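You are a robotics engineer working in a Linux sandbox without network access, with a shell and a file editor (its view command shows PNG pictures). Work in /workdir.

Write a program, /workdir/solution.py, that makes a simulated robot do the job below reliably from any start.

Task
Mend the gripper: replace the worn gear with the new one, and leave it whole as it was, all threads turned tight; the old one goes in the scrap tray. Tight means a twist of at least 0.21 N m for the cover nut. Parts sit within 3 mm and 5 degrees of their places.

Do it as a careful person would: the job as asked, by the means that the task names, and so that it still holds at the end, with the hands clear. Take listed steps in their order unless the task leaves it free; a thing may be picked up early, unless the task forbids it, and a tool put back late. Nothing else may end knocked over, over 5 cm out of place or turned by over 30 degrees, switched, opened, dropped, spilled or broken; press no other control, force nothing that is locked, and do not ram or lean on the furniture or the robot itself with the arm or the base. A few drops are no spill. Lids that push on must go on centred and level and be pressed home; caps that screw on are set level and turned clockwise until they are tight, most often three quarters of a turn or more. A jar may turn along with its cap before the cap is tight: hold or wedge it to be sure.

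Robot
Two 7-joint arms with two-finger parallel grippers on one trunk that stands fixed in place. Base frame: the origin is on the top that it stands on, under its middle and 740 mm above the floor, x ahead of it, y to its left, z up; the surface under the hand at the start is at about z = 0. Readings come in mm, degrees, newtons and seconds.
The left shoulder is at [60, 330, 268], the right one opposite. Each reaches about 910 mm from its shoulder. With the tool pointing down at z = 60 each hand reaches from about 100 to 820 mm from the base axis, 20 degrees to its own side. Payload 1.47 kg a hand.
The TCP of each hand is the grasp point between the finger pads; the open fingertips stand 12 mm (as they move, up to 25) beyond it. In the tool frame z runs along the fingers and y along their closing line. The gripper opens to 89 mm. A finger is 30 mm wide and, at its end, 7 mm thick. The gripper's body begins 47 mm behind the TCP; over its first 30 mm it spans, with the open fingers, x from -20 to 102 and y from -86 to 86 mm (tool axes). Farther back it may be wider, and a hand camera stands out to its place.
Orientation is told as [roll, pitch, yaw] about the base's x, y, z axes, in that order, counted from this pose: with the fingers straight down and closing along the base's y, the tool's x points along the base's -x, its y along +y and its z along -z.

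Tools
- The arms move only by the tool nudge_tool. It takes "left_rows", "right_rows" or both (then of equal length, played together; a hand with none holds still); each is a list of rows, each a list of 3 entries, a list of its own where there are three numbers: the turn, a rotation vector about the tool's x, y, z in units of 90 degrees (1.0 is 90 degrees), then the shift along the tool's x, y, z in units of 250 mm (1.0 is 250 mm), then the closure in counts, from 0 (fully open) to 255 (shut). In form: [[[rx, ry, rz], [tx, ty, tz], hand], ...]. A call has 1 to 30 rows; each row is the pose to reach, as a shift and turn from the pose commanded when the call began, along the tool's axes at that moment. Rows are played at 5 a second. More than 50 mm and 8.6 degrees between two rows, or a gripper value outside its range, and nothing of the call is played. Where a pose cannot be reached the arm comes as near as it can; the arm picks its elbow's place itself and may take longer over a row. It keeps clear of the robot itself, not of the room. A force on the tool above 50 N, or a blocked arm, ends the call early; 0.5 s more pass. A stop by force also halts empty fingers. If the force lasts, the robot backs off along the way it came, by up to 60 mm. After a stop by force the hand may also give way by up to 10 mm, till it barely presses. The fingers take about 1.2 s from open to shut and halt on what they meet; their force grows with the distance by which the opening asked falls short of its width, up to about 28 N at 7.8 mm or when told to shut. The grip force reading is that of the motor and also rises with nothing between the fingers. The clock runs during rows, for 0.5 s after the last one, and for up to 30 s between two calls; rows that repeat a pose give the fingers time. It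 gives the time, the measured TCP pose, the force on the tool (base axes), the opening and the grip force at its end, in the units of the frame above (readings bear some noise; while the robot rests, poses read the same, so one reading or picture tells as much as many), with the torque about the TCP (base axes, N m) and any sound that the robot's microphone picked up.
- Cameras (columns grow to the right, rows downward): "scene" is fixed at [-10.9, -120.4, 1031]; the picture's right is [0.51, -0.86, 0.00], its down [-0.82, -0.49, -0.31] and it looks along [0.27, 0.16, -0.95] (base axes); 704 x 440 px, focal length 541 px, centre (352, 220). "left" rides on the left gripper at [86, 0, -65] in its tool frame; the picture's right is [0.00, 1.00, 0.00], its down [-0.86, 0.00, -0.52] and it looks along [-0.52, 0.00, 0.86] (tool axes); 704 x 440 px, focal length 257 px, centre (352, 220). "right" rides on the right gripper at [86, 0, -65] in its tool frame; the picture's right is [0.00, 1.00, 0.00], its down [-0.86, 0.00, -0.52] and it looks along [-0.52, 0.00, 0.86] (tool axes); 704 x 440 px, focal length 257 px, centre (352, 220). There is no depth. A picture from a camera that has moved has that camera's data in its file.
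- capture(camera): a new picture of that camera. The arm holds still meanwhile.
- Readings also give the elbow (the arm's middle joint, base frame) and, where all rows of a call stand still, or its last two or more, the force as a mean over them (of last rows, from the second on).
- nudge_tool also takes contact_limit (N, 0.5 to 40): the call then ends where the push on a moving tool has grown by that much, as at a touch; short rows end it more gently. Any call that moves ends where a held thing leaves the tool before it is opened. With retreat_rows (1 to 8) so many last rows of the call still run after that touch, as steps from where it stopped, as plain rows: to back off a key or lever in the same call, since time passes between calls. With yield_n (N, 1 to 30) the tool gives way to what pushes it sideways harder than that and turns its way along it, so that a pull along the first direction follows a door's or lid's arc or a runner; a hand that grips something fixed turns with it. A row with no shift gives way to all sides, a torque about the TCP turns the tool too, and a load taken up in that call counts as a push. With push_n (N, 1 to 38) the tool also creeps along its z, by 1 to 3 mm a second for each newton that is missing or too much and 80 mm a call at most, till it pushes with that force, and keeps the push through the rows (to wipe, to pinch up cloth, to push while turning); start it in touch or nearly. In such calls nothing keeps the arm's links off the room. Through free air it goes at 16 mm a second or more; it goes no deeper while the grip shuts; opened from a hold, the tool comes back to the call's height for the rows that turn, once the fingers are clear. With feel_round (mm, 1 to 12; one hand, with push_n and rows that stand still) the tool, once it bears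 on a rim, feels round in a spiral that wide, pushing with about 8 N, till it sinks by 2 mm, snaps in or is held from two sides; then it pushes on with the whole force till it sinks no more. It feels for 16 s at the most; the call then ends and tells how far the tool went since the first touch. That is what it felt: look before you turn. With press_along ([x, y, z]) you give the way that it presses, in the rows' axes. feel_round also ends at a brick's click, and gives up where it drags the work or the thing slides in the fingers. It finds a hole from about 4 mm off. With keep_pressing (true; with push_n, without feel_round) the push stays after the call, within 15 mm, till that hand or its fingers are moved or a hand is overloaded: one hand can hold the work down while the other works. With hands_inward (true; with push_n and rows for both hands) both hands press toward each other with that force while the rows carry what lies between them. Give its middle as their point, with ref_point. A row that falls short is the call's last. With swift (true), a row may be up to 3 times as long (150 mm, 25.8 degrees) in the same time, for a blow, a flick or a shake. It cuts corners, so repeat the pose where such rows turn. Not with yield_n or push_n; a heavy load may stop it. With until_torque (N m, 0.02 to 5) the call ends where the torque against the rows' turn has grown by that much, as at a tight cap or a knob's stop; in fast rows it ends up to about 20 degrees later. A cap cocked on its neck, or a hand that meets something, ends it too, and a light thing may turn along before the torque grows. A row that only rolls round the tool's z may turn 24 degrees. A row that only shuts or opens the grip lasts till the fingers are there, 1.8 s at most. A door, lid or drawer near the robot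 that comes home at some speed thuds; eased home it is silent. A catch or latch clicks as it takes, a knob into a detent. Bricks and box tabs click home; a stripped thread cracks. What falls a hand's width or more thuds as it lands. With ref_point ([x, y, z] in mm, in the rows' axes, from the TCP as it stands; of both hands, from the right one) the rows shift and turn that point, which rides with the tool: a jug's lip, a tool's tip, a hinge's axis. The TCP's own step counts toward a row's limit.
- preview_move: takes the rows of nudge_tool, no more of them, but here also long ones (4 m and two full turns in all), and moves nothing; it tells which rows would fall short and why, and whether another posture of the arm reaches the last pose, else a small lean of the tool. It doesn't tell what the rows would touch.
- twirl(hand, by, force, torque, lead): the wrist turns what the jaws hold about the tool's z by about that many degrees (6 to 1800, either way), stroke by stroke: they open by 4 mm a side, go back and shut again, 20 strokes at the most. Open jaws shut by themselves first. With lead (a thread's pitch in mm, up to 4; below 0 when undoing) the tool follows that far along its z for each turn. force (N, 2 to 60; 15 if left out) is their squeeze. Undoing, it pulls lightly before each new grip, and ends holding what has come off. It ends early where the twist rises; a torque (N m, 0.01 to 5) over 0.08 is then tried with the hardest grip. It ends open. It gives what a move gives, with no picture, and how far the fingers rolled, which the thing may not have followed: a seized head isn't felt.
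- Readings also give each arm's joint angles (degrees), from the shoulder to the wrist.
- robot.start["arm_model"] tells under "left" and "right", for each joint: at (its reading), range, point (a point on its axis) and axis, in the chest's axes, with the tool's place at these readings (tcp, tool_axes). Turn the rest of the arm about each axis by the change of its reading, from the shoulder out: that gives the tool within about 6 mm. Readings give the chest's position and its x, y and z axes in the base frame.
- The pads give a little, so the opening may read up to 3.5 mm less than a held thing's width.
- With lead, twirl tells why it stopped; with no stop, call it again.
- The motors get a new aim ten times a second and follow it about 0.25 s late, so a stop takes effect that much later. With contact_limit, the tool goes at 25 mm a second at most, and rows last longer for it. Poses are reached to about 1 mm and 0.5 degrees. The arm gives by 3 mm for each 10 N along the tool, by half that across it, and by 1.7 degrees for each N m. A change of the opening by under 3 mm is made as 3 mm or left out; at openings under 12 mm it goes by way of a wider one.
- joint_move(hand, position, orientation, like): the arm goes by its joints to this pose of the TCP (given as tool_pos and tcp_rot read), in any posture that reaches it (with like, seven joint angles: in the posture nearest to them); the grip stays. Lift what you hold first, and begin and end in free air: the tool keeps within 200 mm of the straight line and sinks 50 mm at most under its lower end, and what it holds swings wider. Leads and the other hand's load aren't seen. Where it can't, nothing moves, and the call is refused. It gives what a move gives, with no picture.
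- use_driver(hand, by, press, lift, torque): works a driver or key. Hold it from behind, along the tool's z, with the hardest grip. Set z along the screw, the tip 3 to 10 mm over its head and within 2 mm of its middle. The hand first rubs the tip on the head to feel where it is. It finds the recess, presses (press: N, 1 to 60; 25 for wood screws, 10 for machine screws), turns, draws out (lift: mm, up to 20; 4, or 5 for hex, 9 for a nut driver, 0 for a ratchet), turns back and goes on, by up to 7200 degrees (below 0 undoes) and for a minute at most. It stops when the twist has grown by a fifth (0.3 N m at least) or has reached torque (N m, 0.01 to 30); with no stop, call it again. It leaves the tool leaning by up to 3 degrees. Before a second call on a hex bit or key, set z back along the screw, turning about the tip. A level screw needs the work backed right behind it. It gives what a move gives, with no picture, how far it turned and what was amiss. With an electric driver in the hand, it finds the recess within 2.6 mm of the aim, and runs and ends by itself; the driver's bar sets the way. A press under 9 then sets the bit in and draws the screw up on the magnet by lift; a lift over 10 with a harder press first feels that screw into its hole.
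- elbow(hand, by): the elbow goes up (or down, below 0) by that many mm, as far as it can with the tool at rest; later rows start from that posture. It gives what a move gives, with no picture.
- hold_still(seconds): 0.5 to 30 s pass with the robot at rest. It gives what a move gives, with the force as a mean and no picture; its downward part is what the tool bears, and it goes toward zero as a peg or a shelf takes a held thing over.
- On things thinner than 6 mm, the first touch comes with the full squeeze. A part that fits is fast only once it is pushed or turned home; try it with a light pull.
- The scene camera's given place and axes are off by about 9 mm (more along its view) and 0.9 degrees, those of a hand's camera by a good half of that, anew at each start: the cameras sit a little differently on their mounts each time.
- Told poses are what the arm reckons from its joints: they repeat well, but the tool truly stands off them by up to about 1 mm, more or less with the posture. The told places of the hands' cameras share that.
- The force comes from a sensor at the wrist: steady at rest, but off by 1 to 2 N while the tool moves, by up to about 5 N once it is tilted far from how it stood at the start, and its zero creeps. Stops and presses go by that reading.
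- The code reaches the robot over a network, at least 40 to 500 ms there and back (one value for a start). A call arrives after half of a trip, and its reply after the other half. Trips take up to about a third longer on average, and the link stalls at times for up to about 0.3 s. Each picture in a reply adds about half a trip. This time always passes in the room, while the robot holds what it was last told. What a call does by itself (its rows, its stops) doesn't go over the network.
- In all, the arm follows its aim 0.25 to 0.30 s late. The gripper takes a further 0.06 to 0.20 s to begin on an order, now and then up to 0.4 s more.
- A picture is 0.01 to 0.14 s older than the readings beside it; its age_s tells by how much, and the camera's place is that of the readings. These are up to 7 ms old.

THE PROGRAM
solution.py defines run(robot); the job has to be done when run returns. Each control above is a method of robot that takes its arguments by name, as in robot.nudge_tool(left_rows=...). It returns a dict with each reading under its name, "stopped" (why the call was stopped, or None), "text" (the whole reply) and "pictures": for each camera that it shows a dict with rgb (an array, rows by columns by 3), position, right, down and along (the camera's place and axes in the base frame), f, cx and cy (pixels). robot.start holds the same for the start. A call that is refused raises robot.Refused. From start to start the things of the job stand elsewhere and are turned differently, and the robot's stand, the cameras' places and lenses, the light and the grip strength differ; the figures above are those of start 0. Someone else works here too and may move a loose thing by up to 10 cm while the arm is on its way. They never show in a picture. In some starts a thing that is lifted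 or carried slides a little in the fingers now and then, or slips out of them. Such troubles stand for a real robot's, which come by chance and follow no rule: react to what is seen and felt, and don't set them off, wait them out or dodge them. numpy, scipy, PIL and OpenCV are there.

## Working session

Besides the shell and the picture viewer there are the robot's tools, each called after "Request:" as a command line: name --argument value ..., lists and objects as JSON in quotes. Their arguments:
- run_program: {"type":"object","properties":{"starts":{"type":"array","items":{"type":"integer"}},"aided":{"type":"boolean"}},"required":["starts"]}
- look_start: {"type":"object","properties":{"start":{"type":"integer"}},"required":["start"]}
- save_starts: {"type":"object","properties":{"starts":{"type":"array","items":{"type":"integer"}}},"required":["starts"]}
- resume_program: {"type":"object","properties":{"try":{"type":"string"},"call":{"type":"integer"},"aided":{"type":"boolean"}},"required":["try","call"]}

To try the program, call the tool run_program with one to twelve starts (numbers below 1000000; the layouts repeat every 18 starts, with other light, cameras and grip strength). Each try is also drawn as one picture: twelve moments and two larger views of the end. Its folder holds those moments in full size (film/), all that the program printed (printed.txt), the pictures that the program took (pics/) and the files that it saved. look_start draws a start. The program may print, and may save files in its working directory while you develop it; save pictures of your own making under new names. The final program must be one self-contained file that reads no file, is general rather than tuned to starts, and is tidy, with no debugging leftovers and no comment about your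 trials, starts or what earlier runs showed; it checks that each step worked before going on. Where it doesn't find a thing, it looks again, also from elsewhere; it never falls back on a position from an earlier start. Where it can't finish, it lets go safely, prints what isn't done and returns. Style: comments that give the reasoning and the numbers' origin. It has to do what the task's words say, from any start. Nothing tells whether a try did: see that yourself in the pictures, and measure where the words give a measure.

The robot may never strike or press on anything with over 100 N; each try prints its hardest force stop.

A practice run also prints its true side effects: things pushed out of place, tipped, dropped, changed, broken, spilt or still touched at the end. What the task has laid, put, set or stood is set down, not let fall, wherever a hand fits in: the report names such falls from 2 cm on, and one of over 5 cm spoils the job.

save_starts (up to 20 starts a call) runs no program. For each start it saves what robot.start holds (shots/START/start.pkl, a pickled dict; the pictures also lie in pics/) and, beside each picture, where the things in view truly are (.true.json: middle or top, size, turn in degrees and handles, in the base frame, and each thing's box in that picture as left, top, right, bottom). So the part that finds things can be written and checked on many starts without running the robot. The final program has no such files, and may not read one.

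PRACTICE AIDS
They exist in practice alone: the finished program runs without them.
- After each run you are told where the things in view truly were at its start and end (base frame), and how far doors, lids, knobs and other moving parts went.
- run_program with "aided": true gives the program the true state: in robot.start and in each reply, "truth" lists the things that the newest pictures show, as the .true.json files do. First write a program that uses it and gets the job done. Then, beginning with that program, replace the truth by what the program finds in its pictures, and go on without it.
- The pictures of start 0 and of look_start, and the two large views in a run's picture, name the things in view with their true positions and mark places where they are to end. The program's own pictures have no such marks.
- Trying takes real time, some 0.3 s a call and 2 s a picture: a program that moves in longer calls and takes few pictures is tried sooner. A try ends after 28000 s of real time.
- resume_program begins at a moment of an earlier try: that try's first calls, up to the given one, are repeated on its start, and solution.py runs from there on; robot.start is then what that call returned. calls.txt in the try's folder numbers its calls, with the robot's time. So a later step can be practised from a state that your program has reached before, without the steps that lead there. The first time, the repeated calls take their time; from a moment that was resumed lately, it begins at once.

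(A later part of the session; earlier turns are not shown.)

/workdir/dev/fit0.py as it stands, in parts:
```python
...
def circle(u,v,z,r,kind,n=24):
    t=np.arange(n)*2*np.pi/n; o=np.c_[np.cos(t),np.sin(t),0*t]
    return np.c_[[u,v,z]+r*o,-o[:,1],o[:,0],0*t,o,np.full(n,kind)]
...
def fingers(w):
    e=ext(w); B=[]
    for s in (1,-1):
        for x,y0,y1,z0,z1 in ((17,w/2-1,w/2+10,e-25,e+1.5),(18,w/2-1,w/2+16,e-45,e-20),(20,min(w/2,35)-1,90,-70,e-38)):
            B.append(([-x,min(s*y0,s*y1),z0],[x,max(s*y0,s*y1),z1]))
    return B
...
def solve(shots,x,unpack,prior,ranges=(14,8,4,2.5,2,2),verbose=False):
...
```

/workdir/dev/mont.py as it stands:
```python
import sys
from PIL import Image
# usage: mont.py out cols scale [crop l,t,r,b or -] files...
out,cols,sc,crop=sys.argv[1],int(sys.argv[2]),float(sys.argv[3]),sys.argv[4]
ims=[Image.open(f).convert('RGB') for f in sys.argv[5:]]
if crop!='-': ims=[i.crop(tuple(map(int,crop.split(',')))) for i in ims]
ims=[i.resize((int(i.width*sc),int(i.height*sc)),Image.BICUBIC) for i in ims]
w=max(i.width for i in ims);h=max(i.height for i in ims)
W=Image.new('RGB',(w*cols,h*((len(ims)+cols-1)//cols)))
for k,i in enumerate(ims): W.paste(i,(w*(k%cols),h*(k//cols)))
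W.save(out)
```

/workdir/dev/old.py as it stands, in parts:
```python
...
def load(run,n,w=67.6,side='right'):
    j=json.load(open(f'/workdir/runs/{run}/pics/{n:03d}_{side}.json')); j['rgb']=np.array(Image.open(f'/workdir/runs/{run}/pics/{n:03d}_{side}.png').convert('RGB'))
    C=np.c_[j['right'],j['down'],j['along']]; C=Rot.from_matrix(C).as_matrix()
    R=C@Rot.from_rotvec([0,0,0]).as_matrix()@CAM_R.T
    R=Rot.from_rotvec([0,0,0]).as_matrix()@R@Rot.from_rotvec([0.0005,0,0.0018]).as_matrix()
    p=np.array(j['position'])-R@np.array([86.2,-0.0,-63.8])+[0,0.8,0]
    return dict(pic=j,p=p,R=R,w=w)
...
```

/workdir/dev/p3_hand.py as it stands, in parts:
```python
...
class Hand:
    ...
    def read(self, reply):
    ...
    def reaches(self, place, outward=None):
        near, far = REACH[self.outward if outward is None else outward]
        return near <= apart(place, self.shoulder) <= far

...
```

```bash
cd /workdir && cat > dev/p1_base.py <<'E'
"""Mend the rack gripper: nuts off, cover off, worn gear into the scrap tray, new gear
into mesh, cover on, nuts tight.

All places come from the hand cameras: a thing is spotted by its colour, then a wire model
of it is fitted to the edges in the picture. The same fit calibrates each camera's mount.
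Lengths are in mm and angles in degrees. The parts' sizes and colours were measured in
calibrated hand-camera pictures.
"""
import itertools
import math

import cv2
import numpy as np
from scipy.spatial.transform import Rotation


class GiveUp(Exception):
    """The job cannot be carried on; the text says why."""


class Dropped(Exception):
    """The held part has left the fingers."""


# ---------------------------------------------------------------------------- geometry

def from_rotvec(degrees):
    return Rotation.from_rotvec(degrees, degrees=True).as_matrix()


def to_rotvec(matrix):
    return Rotation.from_matrix(matrix).as_rotvec(degrees=True)


def rot_z(angle):
    return from_rotvec([0, 0, angle])


def wrap(angle, period=360.0):
    return (angle + period / 2) % period - period / 2


def bearing(vector):
    return math.degrees(math.atan2(vector[1], vector[0]))


def apart(a, b):
    """Level distance between two places."""
    return math.hypot(a[0] - b[0], a[1] - b[1])


def at_height(place, z):
    return np.array([place[0], place[1], z], float)


# A thing's pose is [x, y, z, tilt about x, tilt about y, yaw] of the middle of its foot.

def level_pose(place, z=0.0, yaw=0.0):
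    return np.array([place[0], place[1], z, 0, 0, yaw], float)


def axes_of(pose):
    return from_rotvec([pose[3], pose[4], 0]) @ rot_z(pose[5])


def pose_of(place, axes):
    normal = axes[:, 2]
    tilt = np.degrees([-normal[1], normal[0]])          # good for the small tilts of a grip
    return np.r_[place, tilt, bearing(axes[:, 0])]


def tilt_of(pose):
    return math.hypot(pose[3], pose[4])


DOWN = np.diag([-1.0, 1.0, -1.0])       # the tool's axes at roll = pitch = yaw = 0
UP = np.array([0.0, 0.0, 1.0])
FULL_OPENING = 88.8


def tip_reach(opening):
    """How far the fingertips stand beyond the TCP; measured by touching the table."""
    return float(np.interp(opening, [0, 19, 33, 54, 70, 89], [25, 25, 24.5, 21.9, 18.5, 12.1]))

E
cat > dev/p2_vision.py <<'E'

# ---------------------------------------------------------------------------- wire models

# What sets an edge's inner side off from its outer side, as weights of red, green, blue.
ANY, TEAL, YELLOW = (0, 0, 0), (-1, 0, 1), (1, 0, -1)


def ring(radius, count=24, middle=(0, 0)):
    """A shape is an array of points on its rim, each with the outward direction."""
    angles = np.arange(count) * 2 * np.pi / count
    outward = np.c_[np.cos(angles), np.sin(angles)]
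    return np.c_[middle + radius * outward, outward]


def polygon(corners, spacing):
    """The shape with these corners, given counter-clockwise."""
    rows = []
    for a, b in zip(np.array(corners, float), np.roll(corners, -1, axis=0)):
        length = np.linalg.norm(b - a)
        count = max(1, round(length / spacing))
        rows += [[*(a + (b - a) * (k + 0.5) / count), (b - a)[1] / length, (a - b)[0] / length]
                 for k in range(count)]
    return np.array(rows)


def rectangle(x0, x1, y0, y1, spacing=6.0):
    return polygon([(x0, y0), (x1, y0), (x1, y1), (x0, y1)], spacing)


def toothed_wheel():
    """Twelve teeth of module 2.5, one of them along x."""
    flank = [(11.7, 2.0), (14.8, 1.8), (17.4, 0.7)]
    tooth = [(r, -half) for r, half in flank] + flank[::-1]
    return polygon([rot_z(30 * k)[:2, :2] @ point for k in range(12) for point in tooth], 3.0)


def outline(shape, z, colour=ANY, facing=0):
    """Edge samples: point, outward direction, colour, and whether the wall under the edge
    must face the camera (1), face away (-1) or may do either."""
    n = len(shape)
    return np.c_[shape[:, :2], np.full(n, z), shape[:, 2:], np.zeros(n),
                 np.tile(colour, (n, 1)), np.full(n, facing)]


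def silhouette(shape, foot, top, colour):
    """A slab ends at its foot on the camera's side and at its top on the far side."""
    return np.vstack([outline(shape, foot, colour, 1), outline(shape, top, colour, -1)])


class Model:
    """Edges to fit, and boxes (low corner, high corner) that may hide them."""

    def __init__(self, edges, boxes=()):
        self.edges = np.vstack(edges)
        self.boxes = np.array(boxes, float).reshape(-1, 2, 3)

    def joined(self, other, offset):
        edges = other.edges + np.r_[offset, np.zeros(7)]
        return Model([self.edges, edges], [*self.boxes, *(other.boxes + offset)])


NUT = Model([silhouette(ring(13.8, 32), 0, 15.6, YELLOW), outline(ring(13.8, 32), 15.6, ANY, 1),
             outline(ring(3.3, 8), 16)],
            [[(-13, -13, 1), (13, 13, 15)]])
COVER = Model([silhouette(rectangle(-38, 38, -73, 73), 0, 5, TEAL), outline(ring(17.8), 20.7)],
              [[(-37, -72, 1), (37, 72, 4)], [(-17, -17, 4), (17, 17, 20)]])
GEAR = Model([outline(toothed_wheel(), 10), outline(ring(9), 22), outline(ring(4.5, 12), 22)],
             [[(-8.5, -8.5, 10), (8.5, 8.5, 21)]])

# The fixture's frame has its origin on the table under the gear's pin, x towards the motor
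# and y along the two studs.
GEAR_SEAT, PIN_TOP = 39.0, 59.0
COVER_SEAT, NUT_SEAT, THREAD_START, STUD_TOP = 50.0, 55.0, 61.0, 71.0
STUDS = (-62.0, 62.0)
FIXTURE_EXTENT = np.array([(-106, -90), (100, 90)])
FIXTURE_TOP = 76.0
PLATE = Model([silhouette(rectangle(-95, 100, -90, 90), 0, 8, YELLOW)],
              [[(-40, -75, 8), (40, 75, 56)],           # housing
               [(38, -36, 8), (78, 36, 74)],            # motor
               [(76, -42, 8), (90, 42, 78)],            # its bracket
               [(-106, -56, 8), (-38, 56, 58)]])        # jaws and their rail
CLOSED = PLATE.joined(COVER, (0, 0, COVER_SEAT))
for stud in STUDS:
    CLOSED = CLOSED.joined(NUT, (0, stud, NUT_SEAT))
# The jaws where a gear with a tooth along x meshes with both racks.
JAWS = [Model([outline(rectangle(-104, -56, y - 6, y + 6, 3.0), 56)]) for y in (-44, 44)]
PITCH_RADIUS = 15.0


# ---------------------------------------------------------------------------- pictures

# Top views share one grid: rows run along the base's x, columns along its y.
GRID_CORNER, GRID_STEP, GRID_SHAPE = np.array([-100.0, -900.0]), 2.0, (520, 900)
GRID = GRID_CORNER + GRID_STEP * np.dstack(np.indices(GRID_SHAPE))


def cell_of(place):
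    index = np.round((np.asarray(place)[..., :2] - GRID_CORNER) / GRID_STEP).astype(int)
    index = np.clip(index, 0, np.array(GRID_SHAPE) - 1)
    return index[..., 0], index[..., 1]


# Colours are told by two tints, log(green / red) and log(green / blue), less those of the
# table. That takes out shadows and the camera's colour cast. Measured: table within 0.06
# (its glare down to -0.15, -0.07), grey (-0.24, -0.08), teal (0.85, -0.22),
# brass (-0.4, 0.5), brown (-0.7, 0.3), red (-1.4, 0).
COLOURS = {
    "table": lambda a, b: (a > -0.16) & (a < 0.14) & (abs(b) < 0.11),
    "grey": lambda a, b: (a < -0.17) & (a > -0.36) & (b < 0.03) & (b > -0.2),
    "teal": lambda a, b: (a > 0.25) & (b < -0.08),
    "brass": lambda a, b: (a < -0.2) & (a > -1.0) & (b > 0.1),
    "red": lambda a, b: (a < -0.85) & (b < 0.3),
}


def hidden(eye, points, boxes):
    """Which of the points the boxes hide from the eye."""
    rays = (points - eye)[:, None, None] + 1e-9
    cuts = (boxes - eye)[None] / rays
    enter, leave = cuts.min(axis=2).max(axis=2), cuts.max(axis=2).min(axis=2)
    return ((enter < leave) & (enter < 0.995) & (leave > 0)).any(axis=1)


def finger_boxes(opening):
    """Pads, their holders and the links, in the tool's frame, with a millimetre to spare."""
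    tip, half = tip_reach(opening), opening / 2
    one = [[(-16, half - 0.5, tip - 25), (16, half + 10, tip + 1)],
           [(-18, half - 0.5, tip - 45), (18, half + 16, tip - 20)],
           [(-20, min(half, 35) - 1, -70), (20, 90, tip - 38)]]
    return np.concatenate([one, np.multiply(one, (1, -1, 1))])


class Shot:
    """A picture of a hand's camera, with the tool's pose at that time."""

    def __init__(self, hand):
        picture = hand.robot.capture(camera=hand.side)["pictures"][hand.side]
        self.hand, self.p, self.R, self.opening = hand, hand.p, hand.R, hand.opening
        self.f = picture["f"]
        self.centre = np.array([picture["cx"], picture["cy"]]) - 0.5    # pixel 0 is centred on 0.5
        self.rgb = cv2.GaussianBlur(np.float32(picture["rgb"]), (0, 0), 0.6)
        self.screens = [(self.p, self.R, finger_boxes(self.opening))]

    def camera(self, mount=None):
        """Its place and its axes (right, down, along) in the base frame."""
        mount = self.hand.mount if mount is None else mount
        return (self.p + self.R @ (self.hand.camera_place + mount[:3]),
                self.R @ self.hand.camera_axes @ from_rotvec(mount[3:]))

    def project(self, points, mount=None):
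        eye, axes = self.camera(mount)
        rays = (points - eye) @ axes
        return self.centre + self.f * rays[..., :2] / np.maximum(rays[..., 2:], 1.0)

    def mask(self, colour, z):
        """Where that colour lies on the grid, if it lies at height z."""
        log = np.log(cv2.GaussianBlur(self.rgb, (0, 0), 0.8) + 6)
        a, b = log[..., 1] - log[..., 0], log[..., 1] - log[..., 2]
        lit = self.rgb.max(axis=2) > 22             # darker pixels are mostly grain
        if self.hand.table_tint is None:
            green = lit & (a > 0.12) & (a < 0.45) & (b > 0) & (b < 0.3)
            self.hand.table_tint = np.median(a[green]), np.median(b[green])
        found = lit & COLOURS[colour](a - self.hand.table_tint[0], b - self.hand.table_tint[1])
        pixels = self.project(np.dstack([GRID, np.full(GRID_SHAPE, z)]))
        return cv2.remap(np.uint8(found), np.float32(np.clip(pixels, -9, 9999)), None, cv2.INTER_NEAREST)

    def blobs(self, colour, z, size, slack=0.25):
        """Level poses of the patches of that colour and about that size (width, length)."""
        mask = cv2.morphologyEx(self.mask(colour, z), cv2.MORPH_CLOSE, np.ones((3, 3), np.uint8))
        poses = []
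        for contour in cv2.findContours(mask, cv2.RETR_EXTERNAL, cv2.CHAIN_APPROX_SIMPLE)[0]:
            corners = GRID_CORNER + GRID_STEP * cv2.boxPoints(cv2.minAreaRect(contour))[:, ::-1]
            sides = sorted(np.diff(corners[:3], axis=0), key=np.linalg.norm)
            if np.all(abs(np.linalg.norm(sides, axis=1) - size) < 5 + slack * np.array(size)):
                poses.append(level_pose(corners.mean(axis=0), 0, bearing(sides[0])))
        return poses

    def trace(self, model, pose, mount=None):
        """The model's edges in view: their samples, pixels and outward directions there."""
        axes, eye = axes_of(pose), self.camera(mount)[0]
        edges = model.edges
        points, outward = edges[:, :3] @ axes.T + pose[:3], edges[:, 3:6] @ axes.T
        pixels = self.project(points, mount)
        along = self.project(points + 0.1 * np.cross(axes[:, 2], outward), mount) - pixels
        across = along[:, ::-1] * (1, -1) / (np.linalg.norm(along, axis=1)[:, None] + 1e-9)
        across *= np.sign(((self.project(points + 0.1 * outward, mount) - pixels) * across).sum(axis=1))[:, None]
        # The gripper's body fills the picture's lowest 25 rows.
        seen = np.all((pixels > 4) & (pixels < 2 * self.centre - (4, 25)), axis=1)
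        seen &= edges[:, 9] * ((eye - points) * outward).sum(axis=1) >= 0
        for place, frame, boxes in [(pose[:3], axes, model.boxes), *self.screens]:
            seen &= ~hidden((eye - place) @ frame, (points - place) @ frame, boxes)
        return edges[seen], pixels[seen], across[seen]

    def contrast(self, edges, pixels, across, offsets):
        """The step in colour over one pixel at these offsets across each edge, relative to
        the brightness there, so that edges in the hand's shadow count too."""
        def colours(shift):
            spots = pixels[:, None] + (offsets[:, None] + shift) * across[:, None]
            sideways = across[:, None, ::-1] * (0.7, -0.7)
            return sum(cv2.remap(self.rgb, np.float32(spots + k * sideways), None, cv2.INTER_CUBIC,
                                 borderMode=cv2.BORDER_REPLICATE) for k in (-1, 0, 1)) / 3
        inner, outer = colours(-0.5), colours(0.5)
        weights = edges[:, None, 6:9]
        step = np.where(weights.any(axis=2), ((inner - outer) * weights).sum(axis=2),
                        np.linalg.norm(inner - outer, axis=2))
        return step / (inner.mean(axis=(1, 2)) + 20)[:, None]

    def match(self, model, pose, mount, reach):
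        """For each edge sample in view, the strongest edge within reach (pixels).
        Gives the samples that have one, its pixel and direction, and the number in view."""
        edges, pixels, across = self.trace(model, pose, mount)
        if not len(edges):
            return edges, pixels, across, 0
        offsets = np.arange(-reach - 0.5, reach + 0.6, 0.5)
        score = self.contrast(edges, pixels, across, offsets)
        best, rows = score[:, 1:-1].argmax(axis=1) + 1, np.arange(len(edges))
        before, peak, after = (score[rows, best + k] for k in (-1, 0, 1))
        good = (peak >= before) & (peak >= after) & (peak > 0.05)       # grain stays under 0.04
        offset = offsets[best] + 0.25 * (before - after) / np.minimum(before - 2 * peak + after, -1e-9)
        return edges[good], (pixels + offset[:, None] * across)[good], across[good], len(edges)


def fit(shots, model, pose, spread, reaches=(3, 2, 1.5), mount_spread=np.zeros(6)):
    """Moves the model onto the pictures' edges, looking for them within ever smaller reaches.
    The spreads say how far the pose and the camera's mount may be off; 0 holds a value fast.
    Gives the pose, the mount and the share of the edges in view that lie within 0.7 pixels."""
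    first, spread = np.r_[pose, shots[0].hand.mount], np.r_[spread, mount_spread]
    free = np.flatnonzero(spread)
    values = first.copy()

    def misses(values):
        axes = axes_of(values)
        return np.concatenate([
            ((shot.project(edges[:, :3] @ axes.T + values[:3], values[6:]) - pixels) * across).sum(axis=1)
            for shot, (edges, pixels, across, _) in zip(shots, matches)])

    for reach in reaches:
        matches = [shot.match(model, values[:6], values[6:], reach) for shot in shots]
        miss = misses(values)
        slopes = np.stack([(misses(values + 1e-3 * np.eye(12)[i]) - miss) / 1e-3 for i in free], axis=1)
        # The edges' errors are not independent; together they weigh like errors of one pixel.
        stiffness, step = spread[free] ** -2.0, np.zeros(len(free))
        for scale in np.geomspace(reach / 2, max(0.3, reach / 12), 6):
            weights = 1 / (1 + ((miss + slopes @ step) / scale) ** 2)       # stray edges fade out
            step = -np.linalg.solve(slopes.T @ (weights[:, None] * slopes) + np.diag(stiffness),
                                    slopes.T @ (weights * miss) + stiffness * (values - first)[free])
        values[free] += step
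    in_view = sum(match[3] for match in matches)
    return values[:6], values[6:], np.sum(abs(misses(values)) < 0.7) / max(in_view, 20)


def best_of(shot, model, poses):
    """The pose whose edges show the most contrast: a start for a fit among look-alike edges."""
    def strength(pose):
        edges, pixels, across = shot.trace(model, pose)
        return np.minimum(shot.contrast(edges, pixels, across, np.zeros(1)), 0.3).mean() if len(edges) else 0
    return max(poses, key=strength)

E
cat > dev/off.py <<'E'
# offline helpers
import sys,pickle,json,glob,types,time
import numpy as np
src=open('/workdir/dev/p1_base.py').read()+open('/workdir/dev/p2_vision.py').read()
exec(src)
np.set_printoptions(precision=2,suppress=True,linewidth=200)
import math
a_=math.asin(0.517)
class FakeHand:
    def __init__(s,side):
        s.side=side; s.mount=np.zeros(6); s.table_tint=None; s.camera_place=np.array([86.3,0,-64.5])
        s.camera_axes=np.array([[0,1,0],[-math.cos(a_),0,-math.sin(a_)],[-math.sin(a_),0,math.cos(a_)]]).T
def mkshot(h,r):
    h.robot=types.SimpleNamespace(capture=lambda camera:{'pictures':{camera:r['pic']}})
    h.p,h.R,h.opening=r['p'],r['R'],r['w']
    s=Shot(h); s.raw=r['pic']['rgb']; return s
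def draw(s,items,sc=2,crop=None):
    im=cv2.resize(s.raw,None,fx=sc,fy=sc,interpolation=cv2.INTER_CUBIC)
    for model,pose in items:
        e,px,_=s.trace(model,pose)
        for p in px: cv2.circle(im,tuple(((p+.5)*sc-.5).round().astype(int)),1,(255,0,255),-1)
    if crop is not None:
        c=((s.project(np.array(crop[0],float))+.5)*sc).astype(int); h=crop[1]
        im=cv2.getRectSubPix(im,(2*h,2*h),(float(c[0]),float(c[1])))
    return im
def mont(ims,cols,out='/tmp/m.png'):
    h=max(i.shape[0] for i in ims); w=max(i.shape[1] for i in ims)
    W=np.zeros((h*((len(ims)+cols-1)//cols),w*cols,3),np.uint8)
    for k,i in enumerate(ims): W[h*(k//cols):h*(k//cols)+i.shape[0],w*(k%cols):w*(k%cols)+i.shape[1]]=i
    cv2.imwrite(out,W[...,::-1])
E
cat > /tmp/t1.py <<'E'
exec(open('/workdir/dev/off.py').read())
ims=[]
for st in (0,4,1):
    rec=pickle.load(open(f'/workdir/runs/009_start{st}/rec.pkl','rb'))
    for side in ('left','right'):
        h=FakeHand(side); R=[r for r in rec if r['side']==side]
        if not R: continue
        S=[mkshot(h,r) for r in R]
        print(st,side,[(r['tag'],r['p'].round(),round(bearing(r['R'][:,1])-90)) for r in R])
        t=time.time()
        for s in S:
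            b=s.blobs('teal',55,(76,146))
            out=[]
            for p in b:
                for k in (0,180):
                    q,m,sup=fit([s],CLOSED,p+[0,0,0,0,0,k],[15,15,10,2,2,6],(14,8,4,2,1.5))
                    out.append((round(sup,2),q))
            print('   ',[o[0] for o in out],max(out,key=lambda o:o[0])[1] if out else None)
            if out: best=max(out,key=lambda o:o[0])[1]
        print(time.time()-t); t=time.time()
        q,m,sup=fit(S,CLOSED,level_pose(best,0,best[5]),[15,15,1,0,0,6],(20,14,8,4,2,1.5,1.5),np.array([6,6,6,1,1,1.]))
        h.mount=m
        print(' =>',q,m,sup,time.time()-t,[ (t['centre'],t['yaw']) for t in R[0]['truth'] if t['name']=='gripper cover'])
        for s in S: 
            q2,_,sup=fit([s],PLATE,q,[2,2,0,0,0,1]); print('    plate only',(q2-q)[[0,1,5]],round(sup,2))
        ims.append(draw(S[-1],[(CLOSED,q)],1))
mont(ims[:4],2)
E
python3 /tmp/t1.py
```

```text
0 left [('high', array([374., 120., 220.]), 0), ('y0', array([375., 120., 130.]), 0), ('y45', array([375., 120., 130.]), 45), ('y90', array([375., 120., 130.]), 90), ('y135', array([376., 120., 130.]), -225), ('y180', array([375., 120., 130.]), -180), ('low90', array([375., 120., 100.]), -270), ('low', array([375., 120., 100.]), 0), ('nut-62', array([375.,  58., 109.]), 0), ('nut62', array([375., 182., 110.]), 0)]
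    [np.float64(0.84), np.float64(0.48)] [371.13 121.33  -3.12   0.26  -0.23  -0.3 ]
    [np.float64(0.21), np.float64(0.25), np.float64(0.86), np.float64(0.58)] [370.76 120.85  -2.73   0.24  -0.31  -0.32]
    [np.float64(0.2), np.float64(0.2), np.float64(0.73), np.float64(0.77)] [371.23 117.32  -2.83   0.23   0.04 359.66]
    [np.float64(0.76), np.float64(0.7)] [374.13 115.11  -2.63   0.45   0.19  -0.4 ]
    [np.float64(0.61), np.float64(0.72)] [377.47 115.74  -2.8    0.01   0.43 359.68]
    [np.float64(0.87), np.float64(0.75)] [379.66 118.51  -2.69  -0.24   0.39  -0.35]
    [np.float64(0.75), np.float64(0.69)] [374.2  114.78  -2.43   0.49   0.18  -0.31]
    [np.float64(0.77), np.float64(0.59)] [371.07 120.78  -2.41   0.29  -0.35  -0.32]
    [np.float64(0.55), np.float64(0.78)] [370.92 120.97  -2.29   0.31  -0.26 359.68]
    [np.float64(0.11), np.float64(0.1), np.float64(0.21), np.float64(0.19), np.float64(0.6), np.float64(0.82)] [370.42 120.66  -2.8    0.22  -0.28 359.67]
1.174530267715454
 => [375.26 119.66  -0.1    0.     0.   359.89] [-5.44 -0.73 -2.9   0.27 -0.08 -0.34] 0.7754432042022325 0.3322153091430664 [([375.0, 120.0, 60.0], -90.0)]
    plate only [-0.13  0.09  0.05] 1.0
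    plate only [-0.06 -0.01  0.04] 1.0
    plate only [-0.15  0.01  0.03] 1.0
    plate only [ 0.05 -0.04 -0.02] 1.0
    plate only [-0.16  0.13  0.02] 0.98
    plate only [-0.12  0.03  0.02] 1.0
    plate only [ 0.04 -0.25  0.06] 1.0
    plate only [0.48 0.07 0.  ] 1.0
    plate only [-0.01  0.2   0.06] 1.0
    plate only [ 0.09 -0.1   0.05] 1.0
0 right [('high', array([375., 120., 221.]), 0), ('y0', array([375., 120., 130.]), 0), ('y-45', array([376., 120., 130.]), -45), ('y-90', array([375., 120., 131.]), -90), ('y-135', array([376., 120., 130.]), -135), ('y-180', array([375., 119., 130.]), -180), ('low90', array([376., 120., 100.]), -90), ('low', array([375., 121., 100.]), 0), ('nut-62', array([375.,  58., 110.]), 0), ('nut62', array([375., 182., 110.]), 0)]
    [np.float64(0.83), np.float64(0.5)] [383.83 118.22  -4.98   0.02  -0.53   0.32]
    [np.float64(0.26), np.float64(0.2), np.float64(0.85), np.float64(0.54)] [383.05 118.1   -4.5    0.02  -0.56   0.3 ]
    [np.float64(0.17), np.float64(0.12), np.float64(0.78), np.float64(0.68)] [380.09 113.97  -4.46  -0.39  -0.44   0.31]
    [np.float64(0.09), np.float64(0.11), np.float64(0.75), np.float64(0.72)] [374.84 113.02  -4.2   -0.71  -0.08   0.31]
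    [np.float64(0.75), np.float64(0.68)] [370.31 115.71  -4.5   -0.46   0.33   0.38]
    [np.float64(0.86), np.float64(0.71)] [369.16 121.14  -4.49  -0.05   0.58   0.33]
    [np.float64(0.16), np.float64(0.13), np.float64(0.72), np.float64(0.68)] [374.67 112.96  -4.43  -0.79  -0.03   0.31]
    [np.float64(0.82), np.float64(0.57)] [382.79 118.29  -4.5    0.09  -0.7    0.32]
    [np.float64(0.78), np.float64(0.53)] [382.29 118.38  -4.27   0.08  -0.67   0.3 ]
    [np.float64(0.12), np.float64(0.1), np.float64(0.19), np.float64(0.14), np.float64(0.81), np.float64(0.53)] [383.24 118.03  -4.53   0.02  -0.67   0.32]
1.1385269165039062
 => [376.09 119.64  -0.12   0.     0.    -0.1 ] [ 4.74  2.2  -5.28  0.6  -0.25  0.34] 0.7824967824967825 0.3481330871582031 [([375.0, 120.0, 60.0], -90.0)]
    plate only [-0.25 -0.03  0.01] 0.94
    plate only [-0.03 -0.13 -0.  ] 1.0
    plate only [ 0.06  0.09 -0.01] 1.0
    plate only [ 0.16  0.23 -0.02] 1.0
    plate only [ 0.05 -0.06  0.04] 0.98
    plate only [-0.05  0.09 -0.01] 1.0
    plate only [-0.12 -0.14 -0.02] 1.0
    plate only [0.04 0.04 0.01] 1.0
    plate only [-0.02  0.12 -0.01] 1.0
    plate only [ 0.01 -0.29 -0.01] 1.0
4 left [('high', array([274., 120., 220.]), 0), ('y0', array([274., 120., 130.]), 0), ('y45', array([274., 120., 130.]), 0), ('y90', array([274., 120., 130.]), 0), ('y135', array([274., 120., 130.]), 0), ('y180', array([274., 120., 130.]), 0), ('low90', array([275., 121., 100.]), -90), ('low', array([275., 120., 100.]), -180), ('nut-62', array([274., 182., 110.]), -180), ('nut62', array([274.,  58., 110.]), -180)]
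    [np.float64(0.87), np.float64(0.54)] [274.36 121.79  -4.83  -0.03  -0.33  -0.39]
    [np.float64(0.18), np.float64(0.22), np.float64(0.88), np.float64(0.67)] [273.9  122.01  -4.73  -0.03  -0.31  -0.36]
    [np.float64(0.22), np.float64(0.2), np.float64(0.87), np.float64(0.65)] [273.91 122.01  -4.72  -0.03  -0.31  -0.36]
    [np.float64(0.14), np.float64(0.17), np.float64(0.86), np.float64(0.66)] [273.91 122.01  -4.74  -0.03  -0.31  -0.36]
    [np.float64(0.19), np.float64(0.22), np.float64(0.87), np.float64(0.67)] [273.9  122.02  -4.7   -0.02  -0.32  -0.35]
    [np.float64(0.16), np.float64(0.22), np.float64(0.86), np.float64(0.67)] [273.91 122.02  -4.73  -0.02  -0.31  -0.35]
    [np.float64(0.75), np.float64(0.69)] [276.99 121.72  -4.64  -0.53   0.07  -0.4 ]
    [np.float64(0.82), np.float64(0.66)] [276.48 117.99  -4.52   0.03   0.47  -0.4 ]
    [np.float64(0.86), np.float64(0.77)] [275.83 117.84  -4.65   0.01   0.49  -0.41]
    [np.float64(0.83), np.float64(0.7)] [276.89 118.    -4.56   0.08   0.47  -0.39]
1.0604488849639893
 => [275.08 120.    -0.11   0.     0.     0.1 ] [-2.49 -2.94 -5.09  0.36  0.31 -0.38] 0.8140417457305503 0.3040192127227783 [([275.0, 120.0, 60.0], -90.0)]
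    plate only [-0.15 -0.1  -0.01] 0.93
    plate only [-0.07  0.05  0.02] 1.0
    plate only [-0.07  0.04  0.02] 1.0
    plate only [-0.07  0.04  0.02] 1.0
    plate only [-0.07  0.06  0.02] 1.0
    plate only [-0.07  0.06  0.02] 1.0
    plate only [-0.17  0.33 -0.01] 1.0
    plate only [ 0.03 -0.   -0.01] 1.0
    plate only [-0.05 -0.13 -0.02] 0.99
    plate only [-0.04  0.04 -0.01] 0.99
4 right [('high', array([275., 120., 220.]), 0), ('y0', array([276., 119., 130.]), 0), ('y-45', array([275., 120., 130.]), -45), ('y-90', array([276., 120., 130.]), -90), ('y-135', array([275., 120., 130.]), -135), ('y-180', array([275., 120., 130.]), -180), ('low90', array([275., 120., 100.]), -90), ('low', array([275., 120., 100.]), 0), ('nut-62', array([275.,  58., 110.]), 0), ('nut62', array([275., 182., 110.]), 0)]
    [np.float64(0.81), np.float64(0.48)] [273.97 120.46  -3.43  -0.13   1.     0.3 ]
    [np.float64(0.17), np.float64(0.24), np.float64(0.84), np.float64(0.58)] [275.4  120.68  -3.06  -0.08   0.91   0.35]
    [np.float64(0.21), np.float64(0.16), np.float64(0.66), np.float64(0.78)] [276.25 120.07  -2.72   0.52   0.66 360.33]
    [np.float64(0.74), np.float64(0.68)] [276.05 118.92  -2.63   0.67   0.03   0.37]
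    [np.float64(0.74), np.float64(0.67)] [274.98 118.24  -3.01   0.98  -0.69   0.31]
    [np.float64(0.87), np.float64(0.74)] [274.23 118.36  -2.82  -0.    -0.9    0.28]
    [np.float64(0.73), np.float64(0.66)] [275.99 118.63  -2.54   0.69   0.06   0.36]
    [np.float64(0.8), np.float64(0.58)] [275.78 120.74  -2.77  -0.13   0.8    0.38]
    [np.float64(0.08), np.float64(0.08), np.float64(0.54), np.float64(0.81)] [275.26 120.82  -3.05  -0.09   0.88 360.38]
    [np.float64(0.0), np.float64(0.0), np.float64(0.48), np.float64(0.78)] [276.05 120.42  -2.37  -0.14   0.92 360.39]
0.8326084613800049
 => [274.77 119.51  -0.02   0.     0.   359.95] [ 3.48 -0.92 -1.44 -0.86 -0.12  0.38] 0.7599219258295381 0.25240063667297363 [([275.0, 120.0, 60.0], -90.0)]
    plate only [-0.16 -0.08 -0.05] 1.0
    plate only [-0.06  0.05  0.02] 1.0
    plate only [ 0.25  0.1  -0.  ] 1.0
    plate only [ 0.15 -0.03  0.03] 1.0
    plate only [-0.21 -0.05 -0.02] 0.97
    plate only [-0.01 -0.05 -0.05] 1.0
    plate only [0.04 0.15 0.02] 1.0
    plate only [-0.1   0.01  0.05] 1.0
    plate only [-0.02  0.17  0.07] 1.0
    plate only [ 0.01 -0.26  0.04] 1.0
1 left [('high', array([322., -74., 221.]), 45), ('y0', array([322., -74., 130.]), 45), ('y45', array([323., -74., 130.]), 90), ('y90', array([323., -74., 130.]), -225), ('y135', array([322., -74., 130.]), -180), ('y180', array([322., -74., 130.]), -135), ('low90', array([322., -74., 100.]), -225), ('low', array([322., -74., 100.]), 45), ('nut-62', array([ 365., -118.,  110.]), 45), ('nut62', array([278., -30., 110.]), 45)]
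    [np.float64(0.81), np.float64(0.5)] [319.8  -70.9   -7.63   0.09  -0.17  44.59]
    [np.float64(0.12), np.float64(0.09), np.float64(0.8), np.float64(0.59)] [319.17 -71.31  -7.14   0.16  -0.25  44.64]
    [np.float64(0.18), np.float64(0.11), np.float64(0.75), np.float64(0.67)] [318.37 -74.3   -7.22   0.25   0.1   44.68]
    [np.float64(0.82), np.float64(0.77)] [319.87 -77.13  -7.18   0.22   0.19  44.64]
    [np.float64(0.75), np.float64(0.66)] [322.73 -78.38  -7.28  -0.17  -0.17  44.63]
    [np.float64(0.85), np.float64(0.72)] [325.47 -76.88  -7.    -0.19   0.22  44.65]
    [np.float64(0.78), np.float64(0.72)] [319.53 -77.47  -7.09   0.24   0.26  44.65]
    [np.float64(0.0), np.float64(0.02), np.float64(0.73), np.float64(0.55)] [319.01 -71.67  -6.89   0.18  -0.26  44.69]
    [np.float64(0.83), np.float64(0.57)] [319.21 -71.05  -7.32   0.24  -0.24  44.67]
    [np.float64(0.79), np.float64(0.54)] [318.92 -72.08  -6.9    0.07  -0.25  44.64]
0.7593331336975098
 => [322.36 -74.16  -0.24   0.     0.    44.93] [-1.3  -4.63 -7.25  0.29  0.16 -0.23] 0.7797927461139896 0.349902868270874 [([322.0, -74.0, 60.0], -45.0)]
    plate only [ 0.08  0.07 -0.04] 0.94
    plate only [-0.12  0.02 -0.01] 1.0
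    plate only [ 0.06  0.09 -0.01] 1.0
    plate only [0.22 0.14 0.02] 1.0
    plate only [ 0.2  -0.05 -0.08] 0.98
    plate only [ 0.    0.02 -0.01] 1.0
    plate only [-0.26 -0.11  0.01] 1.0
    plate only [-0.12 -0.3  -0.02] 1.0
    plate only [-0.2   0.23  0.  ] 1.0
    plate only [-0.03 -0.39 -0.01] 1.0
1 right [('high', array([322., -74., 220.]), 45), ('y0', array([322., -75., 131.]), 45), ('y-45', array([322., -74., 130.]), 0), ('y-90', array([322., -75., 130.]), -45), ('y-135', array([322., -74., 130.]), -90), ('y-180', array([322., -74., 130.]), -135), ('low90', array([323., -74., 100.]), -45), ('low', array([322., -75., 100.]), 45), ('nut-62', array([ 366., -118.,  110.]), 45), ('nut62', array([278., -30., 110.]), 45)]
    [np.float64(0.78), np.float64(0.51)] [317.69 -72.95   4.72  -0.33   0.04  45.44]
    [np.float64(0.12), np.float64(0.11), np.float64(0.23), np.float64(0.38), np.float64(0.86), np.float64(0.54)] [317.56 -72.46   4.94  -0.35  -0.02  45.49]
    [np.float64(0.14), np.float64(0.12), np.float64(0.12), np.float64(0.07), np.float64(0.72), np.float64(0.67)] [320.67 -69.25   4.87  -0.26   0.04  45.52]
    [np.float64(0.72), np.float64(0.71)] [324.65 -69.43   5.07  -0.13   0.13  45.47]
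    [np.float64(0.72), np.float64(0.64)] [327.75 -72.27   4.85   0.31   0.17  45.55]
    [np.float64(0.79), np.float64(0.63)] [327.66 -76.54   4.92   0.3   -0.08  45.57]
    [np.float64(0.16), np.float64(0.12), np.float64(0.73), np.float64(0.67)] [325.02 -69.5    4.93  -0.17   0.13  45.47]
    [np.float64(0.0), np.float64(0.0), np.float64(0.75), np.float64(0.51)] [317.8  -72.29   4.92  -0.3   -0.06  45.51]
    [np.float64(0.15), np.float64(0.09), np.float64(0.76), np.float64(0.54)] [317.17 -73.07   4.94  -0.28   0.01  45.5 ]
    [np.float64(0.74), np.float64(0.5)] [318.2  -71.81   5.44  -0.3   -0.09  45.5 ]
1.1944506168365479
 => [322.69 -74.49   0.15   0.     0.    44.78] [-1.4  -4.57  5.15 -0.2  -0.2   0.72] 0.7389875082182774 0.33162522315979004 [([322.0, -74.0, 60.0], -45.0)]
    plate only [-0.1  -0.13 -0.04] 1.0
    plate only [-0.19 -0.12 -0.03] 1.0
    plate only [0.08 0.13 0.03] 1.0
    plate only [-0.08  0.03 -0.05] 1.0
    plate only [0.12 0.11 0.04] 0.97
    plate only [ 0.01 -0.08  0.06] 1.0
    plate only [ 0.07 -0.09 -0.03] 1.0
    plate only [ 0.11 -0.17 -0.04] 1.0
    plate only [ 0.01 -0.19  0.01] 1.0
    plate only [-0.02  0.04  0.  ] 1.0
```

```bash
cd /workdir && cat > /tmp/t2.py <<'E'
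exec(open('/workdir/dev/off.py').read())
import scipy.optimize as so
data=[]
for st in (0,4,1):
    rec=pickle.load(open(f'/workdir/runs/009_start{st}/rec.pkl','rb'))
    for side in ('left','right'):
        h=FakeHand(side); S=[mkshot(h,r) for r in rec if r['side']==side]
        c=[t for t in rec[0]['truth'] if t['name']=='gripper cover'][0]
        q,m,sup=fit(S,CLOSED,level_pose(c['centre'],0,c['yaw']+90),[15,15,1,0,0,6],(20,14,8,4,2,1.5,1.5),np.array([6,6,6,1,1,1.]))
        h.mount=m; data.append((S,q))
def ev(name,mk,x0):
    x=np.array(x0,float)
    for it in range(3):
        M=[[(s,)+s.match(mk(x),q,None,2) for s in S] for S,q in data]
        # residual via normal offset + dz
        rows=[];res=[]
        for (S,q),mm in zip(data,M):
            A=axes_of(q)
            for s,e,px,ac,n in mm:
                if not len(e): continue
                P=e[:,:3]@A.T+q[:3]; u=s.project(P)
                res.append(((px-u)*ac).sum(1))
                rows.append(np.c_[((s.project(P+e[:,3:6]@A.T)-u)*ac).sum(1),((s.project(P+UP)-u)*ac).sum(1)])
        r=np.concatenate(res);J=np.vstack(rows)
        d=so.least_squares(lambda d:J@d-r,[0,0],loss='cauchy',f_scale=0.3).x
        x+=d
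    n=sum(m[4] for mm in M for m in mm)
    print(name,x,'found',round(len(r)/n,2),'within .7',round((abs(r)<.7).sum()/n,2),'med',np.median(abs(r)).round(2))
B=CLOSED.boxes.copy(); B[0]=[(-38,-73,8),(38,73,49.5)]; B[3,1,2]=55
ev('knob top',lambda x:Model([outline(ring(x[0]),x[1])],B),[17.8,70.7])
ev('nut top far',lambda x:Model([outline(ring(x[0],32,(0,v)),x[1],YELLOW,-1) for v in STUDS],B),[13.8,70.6])
ev('nut top near',lambda x:Model([outline(ring(x[0],32,(0,v)),x[1],ANY,1) for v in STUDS],B),[13.8,70.6])
ev('nut foot',lambda x:Model([outline(ring(x[0],32,(0,v)),x[1],YELLOW,1) for v in STUDS],B),[13.8,55])
ev('nut hole',lambda x:Model([outline(ring(x[0],8,(0,v)),x[1]) for v in STUDS],B),[3.3,71])
ev('cover top',lambda x:Model([outline(rectangle(-38-x[0],38+x[0],-73-x[0],73+x[0]),x[1],TEAL,-1)],B),[0,55])
ev('cover foot',lambda x:Model([outline(rectangle(-38-x[0],38+x[0],-73-x[0],73+x[0]),x[1],TEAL,1)],B),[0,50])
ev('plate top',lambda x:Model([outline(rectangle(-95-x[0],100+x[0],-90-x[0],90+x[0]),x[1],YELLOW,-1)],B),[0,8])
ev('plate foot',lambda x:Model([outline(rectangle(-95-x[0],100+x[0],-90-x[0],90+x[0]),x[1],YELLOW,1)],B),[0,0])
ev('jaws',lambda x:Model([outline(rectangle(-104-x[0],-56+x[0],y-6-x[0],y+6+x[0],3),x[1]) for y in (-44,44)],B),[0,56])
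ev('bracket',lambda x:Model([outline(rectangle(78-x[0],88+x[0],-40-x[0],40+x[0],3),x[1])]),[0,76])
ims=[]
for S,q in data[1::2]:
    for k in (1,5): ims.append(draw(S[k],[(Model([CLOSED.edges,JAWS[0].edges,JAWS[1].edges],B),q)],2,(q[:3]+[0,0,50],250)))
mont(ims,3)
E
python3 /tmp/t2.py
```

```text
knob top [17.95 71.  ] found 0.96 within .7 0.64 med 0.47
nut top far [13.65 70.91] found 0.96 within .7 0.9 med 0.21
nut top near [13.88 70.66] found 0.96 within .7 0.63 med 0.33
nut foot [12.59 55.5 ] found 0.4 within .7 0.12 med 1.24
nut hole [ 3.86 71.38] found 0.95 within .7 0.54 med 0.55
cover top [-0.11 55.15] found 1.0 within .7 0.92 med 0.25
cover foot [-0.08 54.51] found 1.0 within .7 0.93 med 0.23
plate top [-0.02  7.89] found 0.99 within .7 0.96 med 0.14
plate foot [  0.05 -11.54] found 1.0 within .7 0.99 med 0.2
jaws [-0.3  56.28] found 1.0 within .7 0.84 med 0.29
bracket [-0.13 76.23] found 0.98 within .7 0.8 med 0.26
```

View /tmp/m.png

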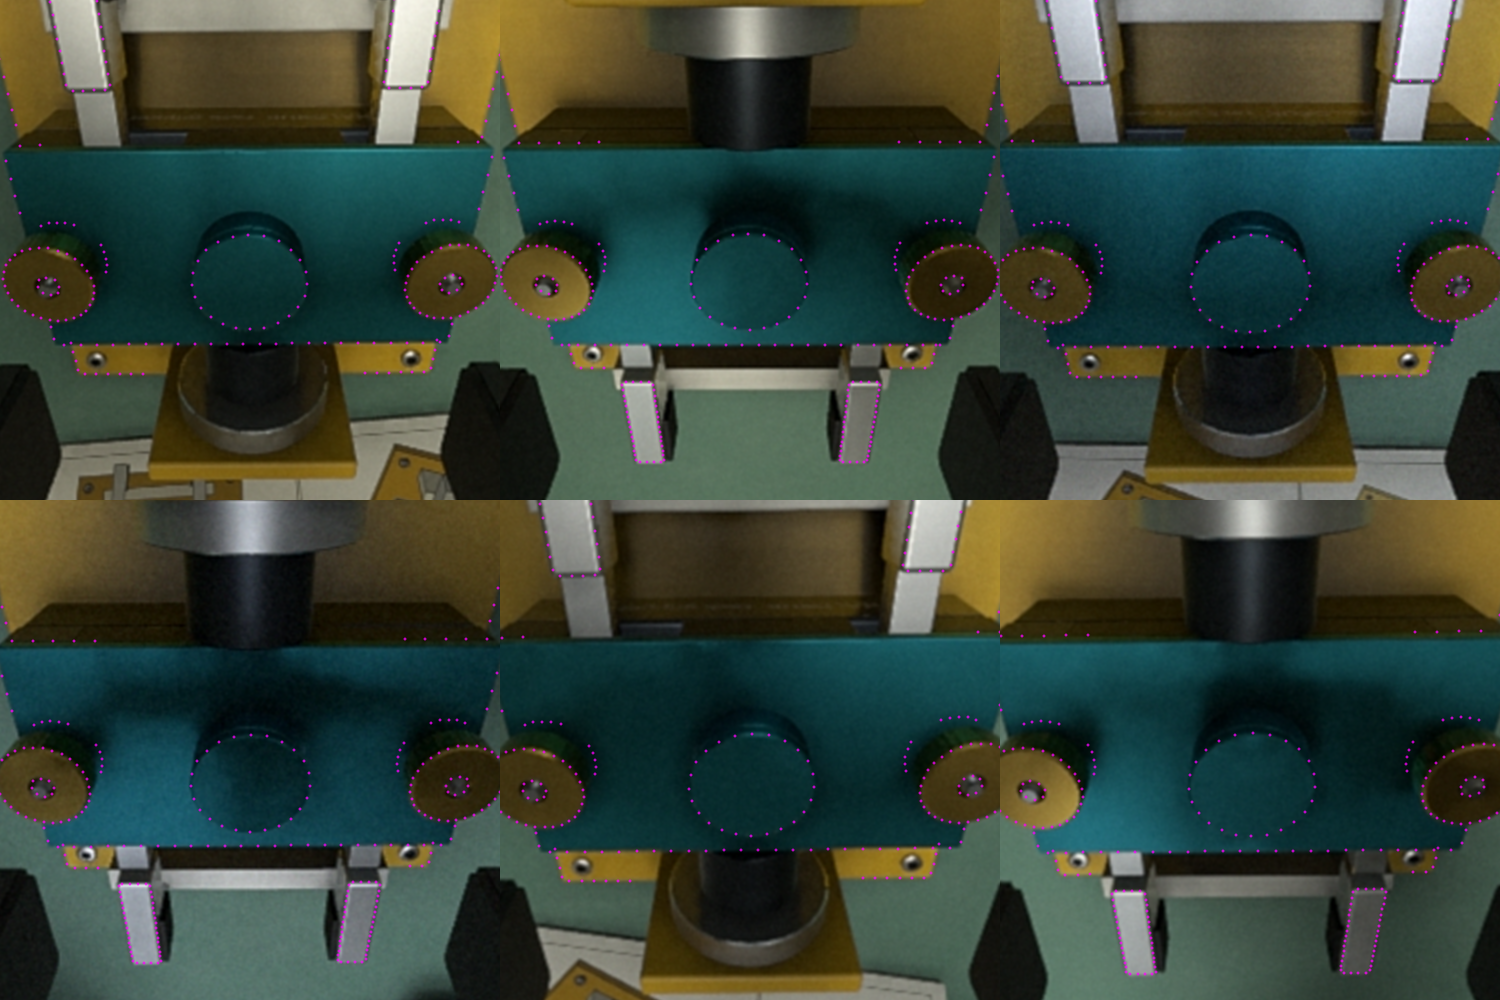

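```bash
cd /workdir && cat runs/006_start0/printed.txt | cut -c1-330 | grep -n -i -E "TEXT|stopp" | head -40; python3 dev/mont.py /tmp/m.png 4 1.6 240,170,464,370 runs/006_start0/pics/{150,153,155,157,160,167,169,172}_right.png
```

```text
4:down right t 527.1 p [ 335.2 -259.5   43.7] rot [0.1, 0.0, 0.3] F [0.9 0.5 0.4] T [-0.08  0.16  0.01] w 18.1 gf 28.1 q7 -172.0 stopped in row 8 (right hand): the force
12:in right t 550.2 p [377.  120.   97.2] rot [-0.2, 0.1, -0.1] F [0.8 0.5 0.4] T [-0.07  0.15  0.01] w 17.6 gf 28.2 q7 -112.1 stopped in row 8 (right hand): the force
17:on right t 567.6 p [374.2 120.1  90. ] rot [-0.1, 0.0, -0.1] F [ 0.4  0.6 -1.9] T [-0.09  0.16 -0.02] w 36.0 gf 27.3 q7 -110.7 stopped in row 15 (right hand): the forc
23:on right t 584.4 p [375.9 181.5  85.6] rot [0.1, -0.1, 0.0] F [2.  0.4 0.4] T [-0.13  0.15 -0.01] w 26.5 gf 27.9 q7 -106.1 stopped in row 13 (right hand): the forc
```

View /tmp/m.png

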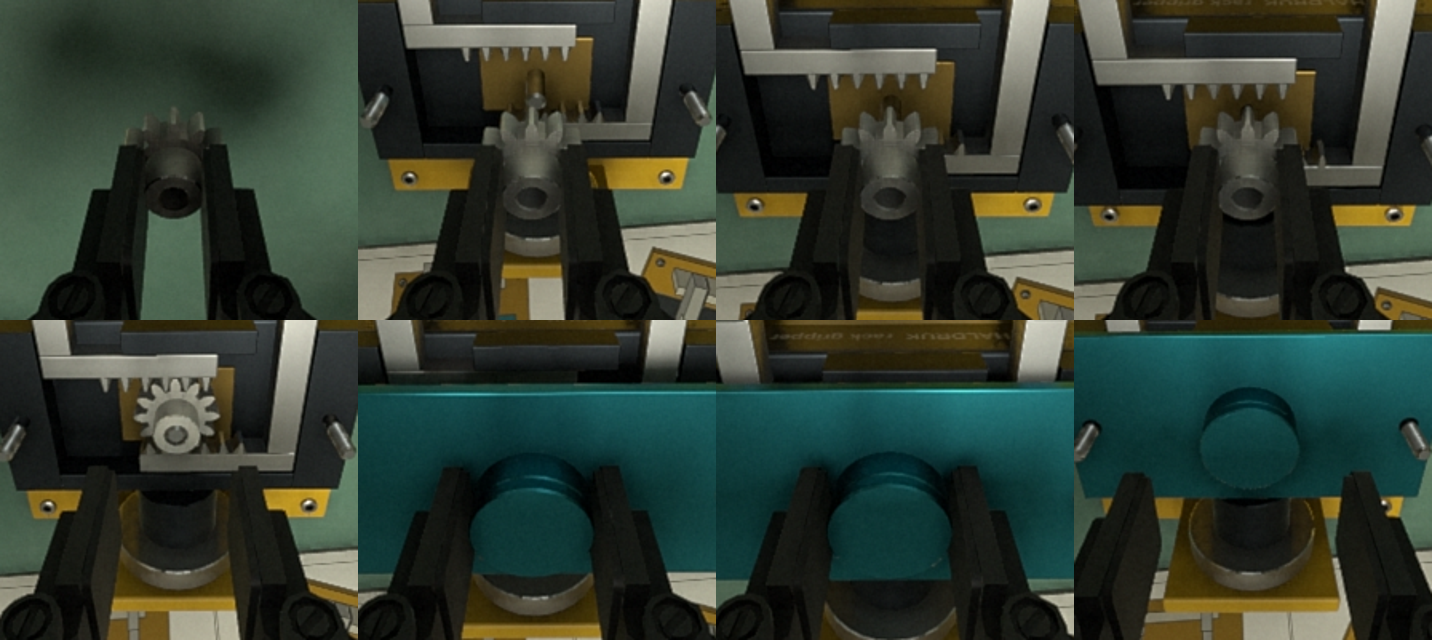

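```bash
cd /workdir && cat runs/00[2-7]*/printed.txt runs/01[0-2]*/printed.txt | grep -E "TEXT" | sed -E 's/[-0-9.]+/N/g' | cut -c1-700 | sort | uniq -c | sort -rn | head -12; sed -n 1,200p runs/012_start0/solution.py | tail -32 | cut -c1-220
```

```text
      7    TEXT: right joints allow a turn about the tool's z of: [N, N] | stopped in row N (right hand): the force on the tool changed by as much as was asked; the commanded pose now lies on the row's line, as far along as the tool got
      7    TEXT: fingers rolled: N | strokes: N
      2    TEXT: the right tool went since the first touch: [N, N, N] | stopped in row N (right hand): it sank and bears again, or is held from two sides; the commanded pose is now the measured one
      2    TEXT: fingers rolled: N | strokes: N | stopped: it has come off its thread and is still held
      1    TEXT: fingers rolled: N | strokes: N | stopped: the twist at the wrist rose to the torque asked for
    a=np.array(look,float)-np.array(pos,float); a/=np.linalg.norm(a)
    y=np.array([-math.sin(math.radians(yaw)),math.cos(math.radians(yaw)),0]); y-=a*(a@y); y/=np.linalg.norm(y)
    d=np.cross(a,y)
    C=np.c_[y,d,a]; Ct=np.c_[[0,1,0],[-0.8556,0,-0.5176],[-0.5176,0,0.8556]]
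    R=C@Ct.T; R=Rot.from_matrix(R).as_matrix()
    return np.array(pos)-R@np.array([86,0,-65.]),R

def head(r): 
    print('   TEXT:',' | '.join(l for l in r['text'].split('\n') if not l.startswith(('left_','right_','chest','t:','right joints','left joints'))))
def tr(r,name):
    print('   TRUE',[(t['name'],t['centre'],t['yaw'],t['tilt']) for t in r['truth'] if any(n in t['name'] for n in name.split(',')) and 'centre' in t])
def settle(A,p,R,n=3,verbose=False):
    for k in range(n):
        e=np.array(p)-A.p; er=Rot.from_matrix(R@A.R.T).as_rotvec()
        if verbose: print('   err',e.round(2),np.degrees(er).round(2))
        if np.abs(e).max()<0.15 and np.degrees(np.abs(er).max())<0.15: break
        A.move(A.cp+e,Rot.from_rotvec(er).as_matrix()@A.cR,hold=1)
    A.cp=np.array(p,float); A.cR=R.copy()
def run(robot):
    A=Arm(robot,'right'); A.grip=255
    A.take(robot.hold_still(seconds=0.5)); A.sync()
    D=rpy_to_R([0,0,0])
    def T():
        t=[t for t in A.pic()['truth'] if t['name']=='gripper cover'][0]; return t['centre'],t['foot_top_z'],t['yaw'],t['tilt']
    print(T())
    x,y=A.p[:2]
    for z in (102,99,96,94,92,91,90,89,88,86,84,83,82,81):
        A.move([x,y,z],D,step=1,hold=2); print(A.p,A.F,A.T,T())
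    A.move([x,y,107],D,step=3)
    A.move([x+1.6,y+1,107],D,step=3)
    A.move([x+1.6,y+1,80],D,step=2,contact_limit=4); print(A.p,A.F,A.T,T())
    r=robot.nudge_tool(right_rows=[[[0,0,0],[0,0,0],255]]*2,push_n=6,feel_round=3); A.take(r); A.log(); head(r); print(T())
```

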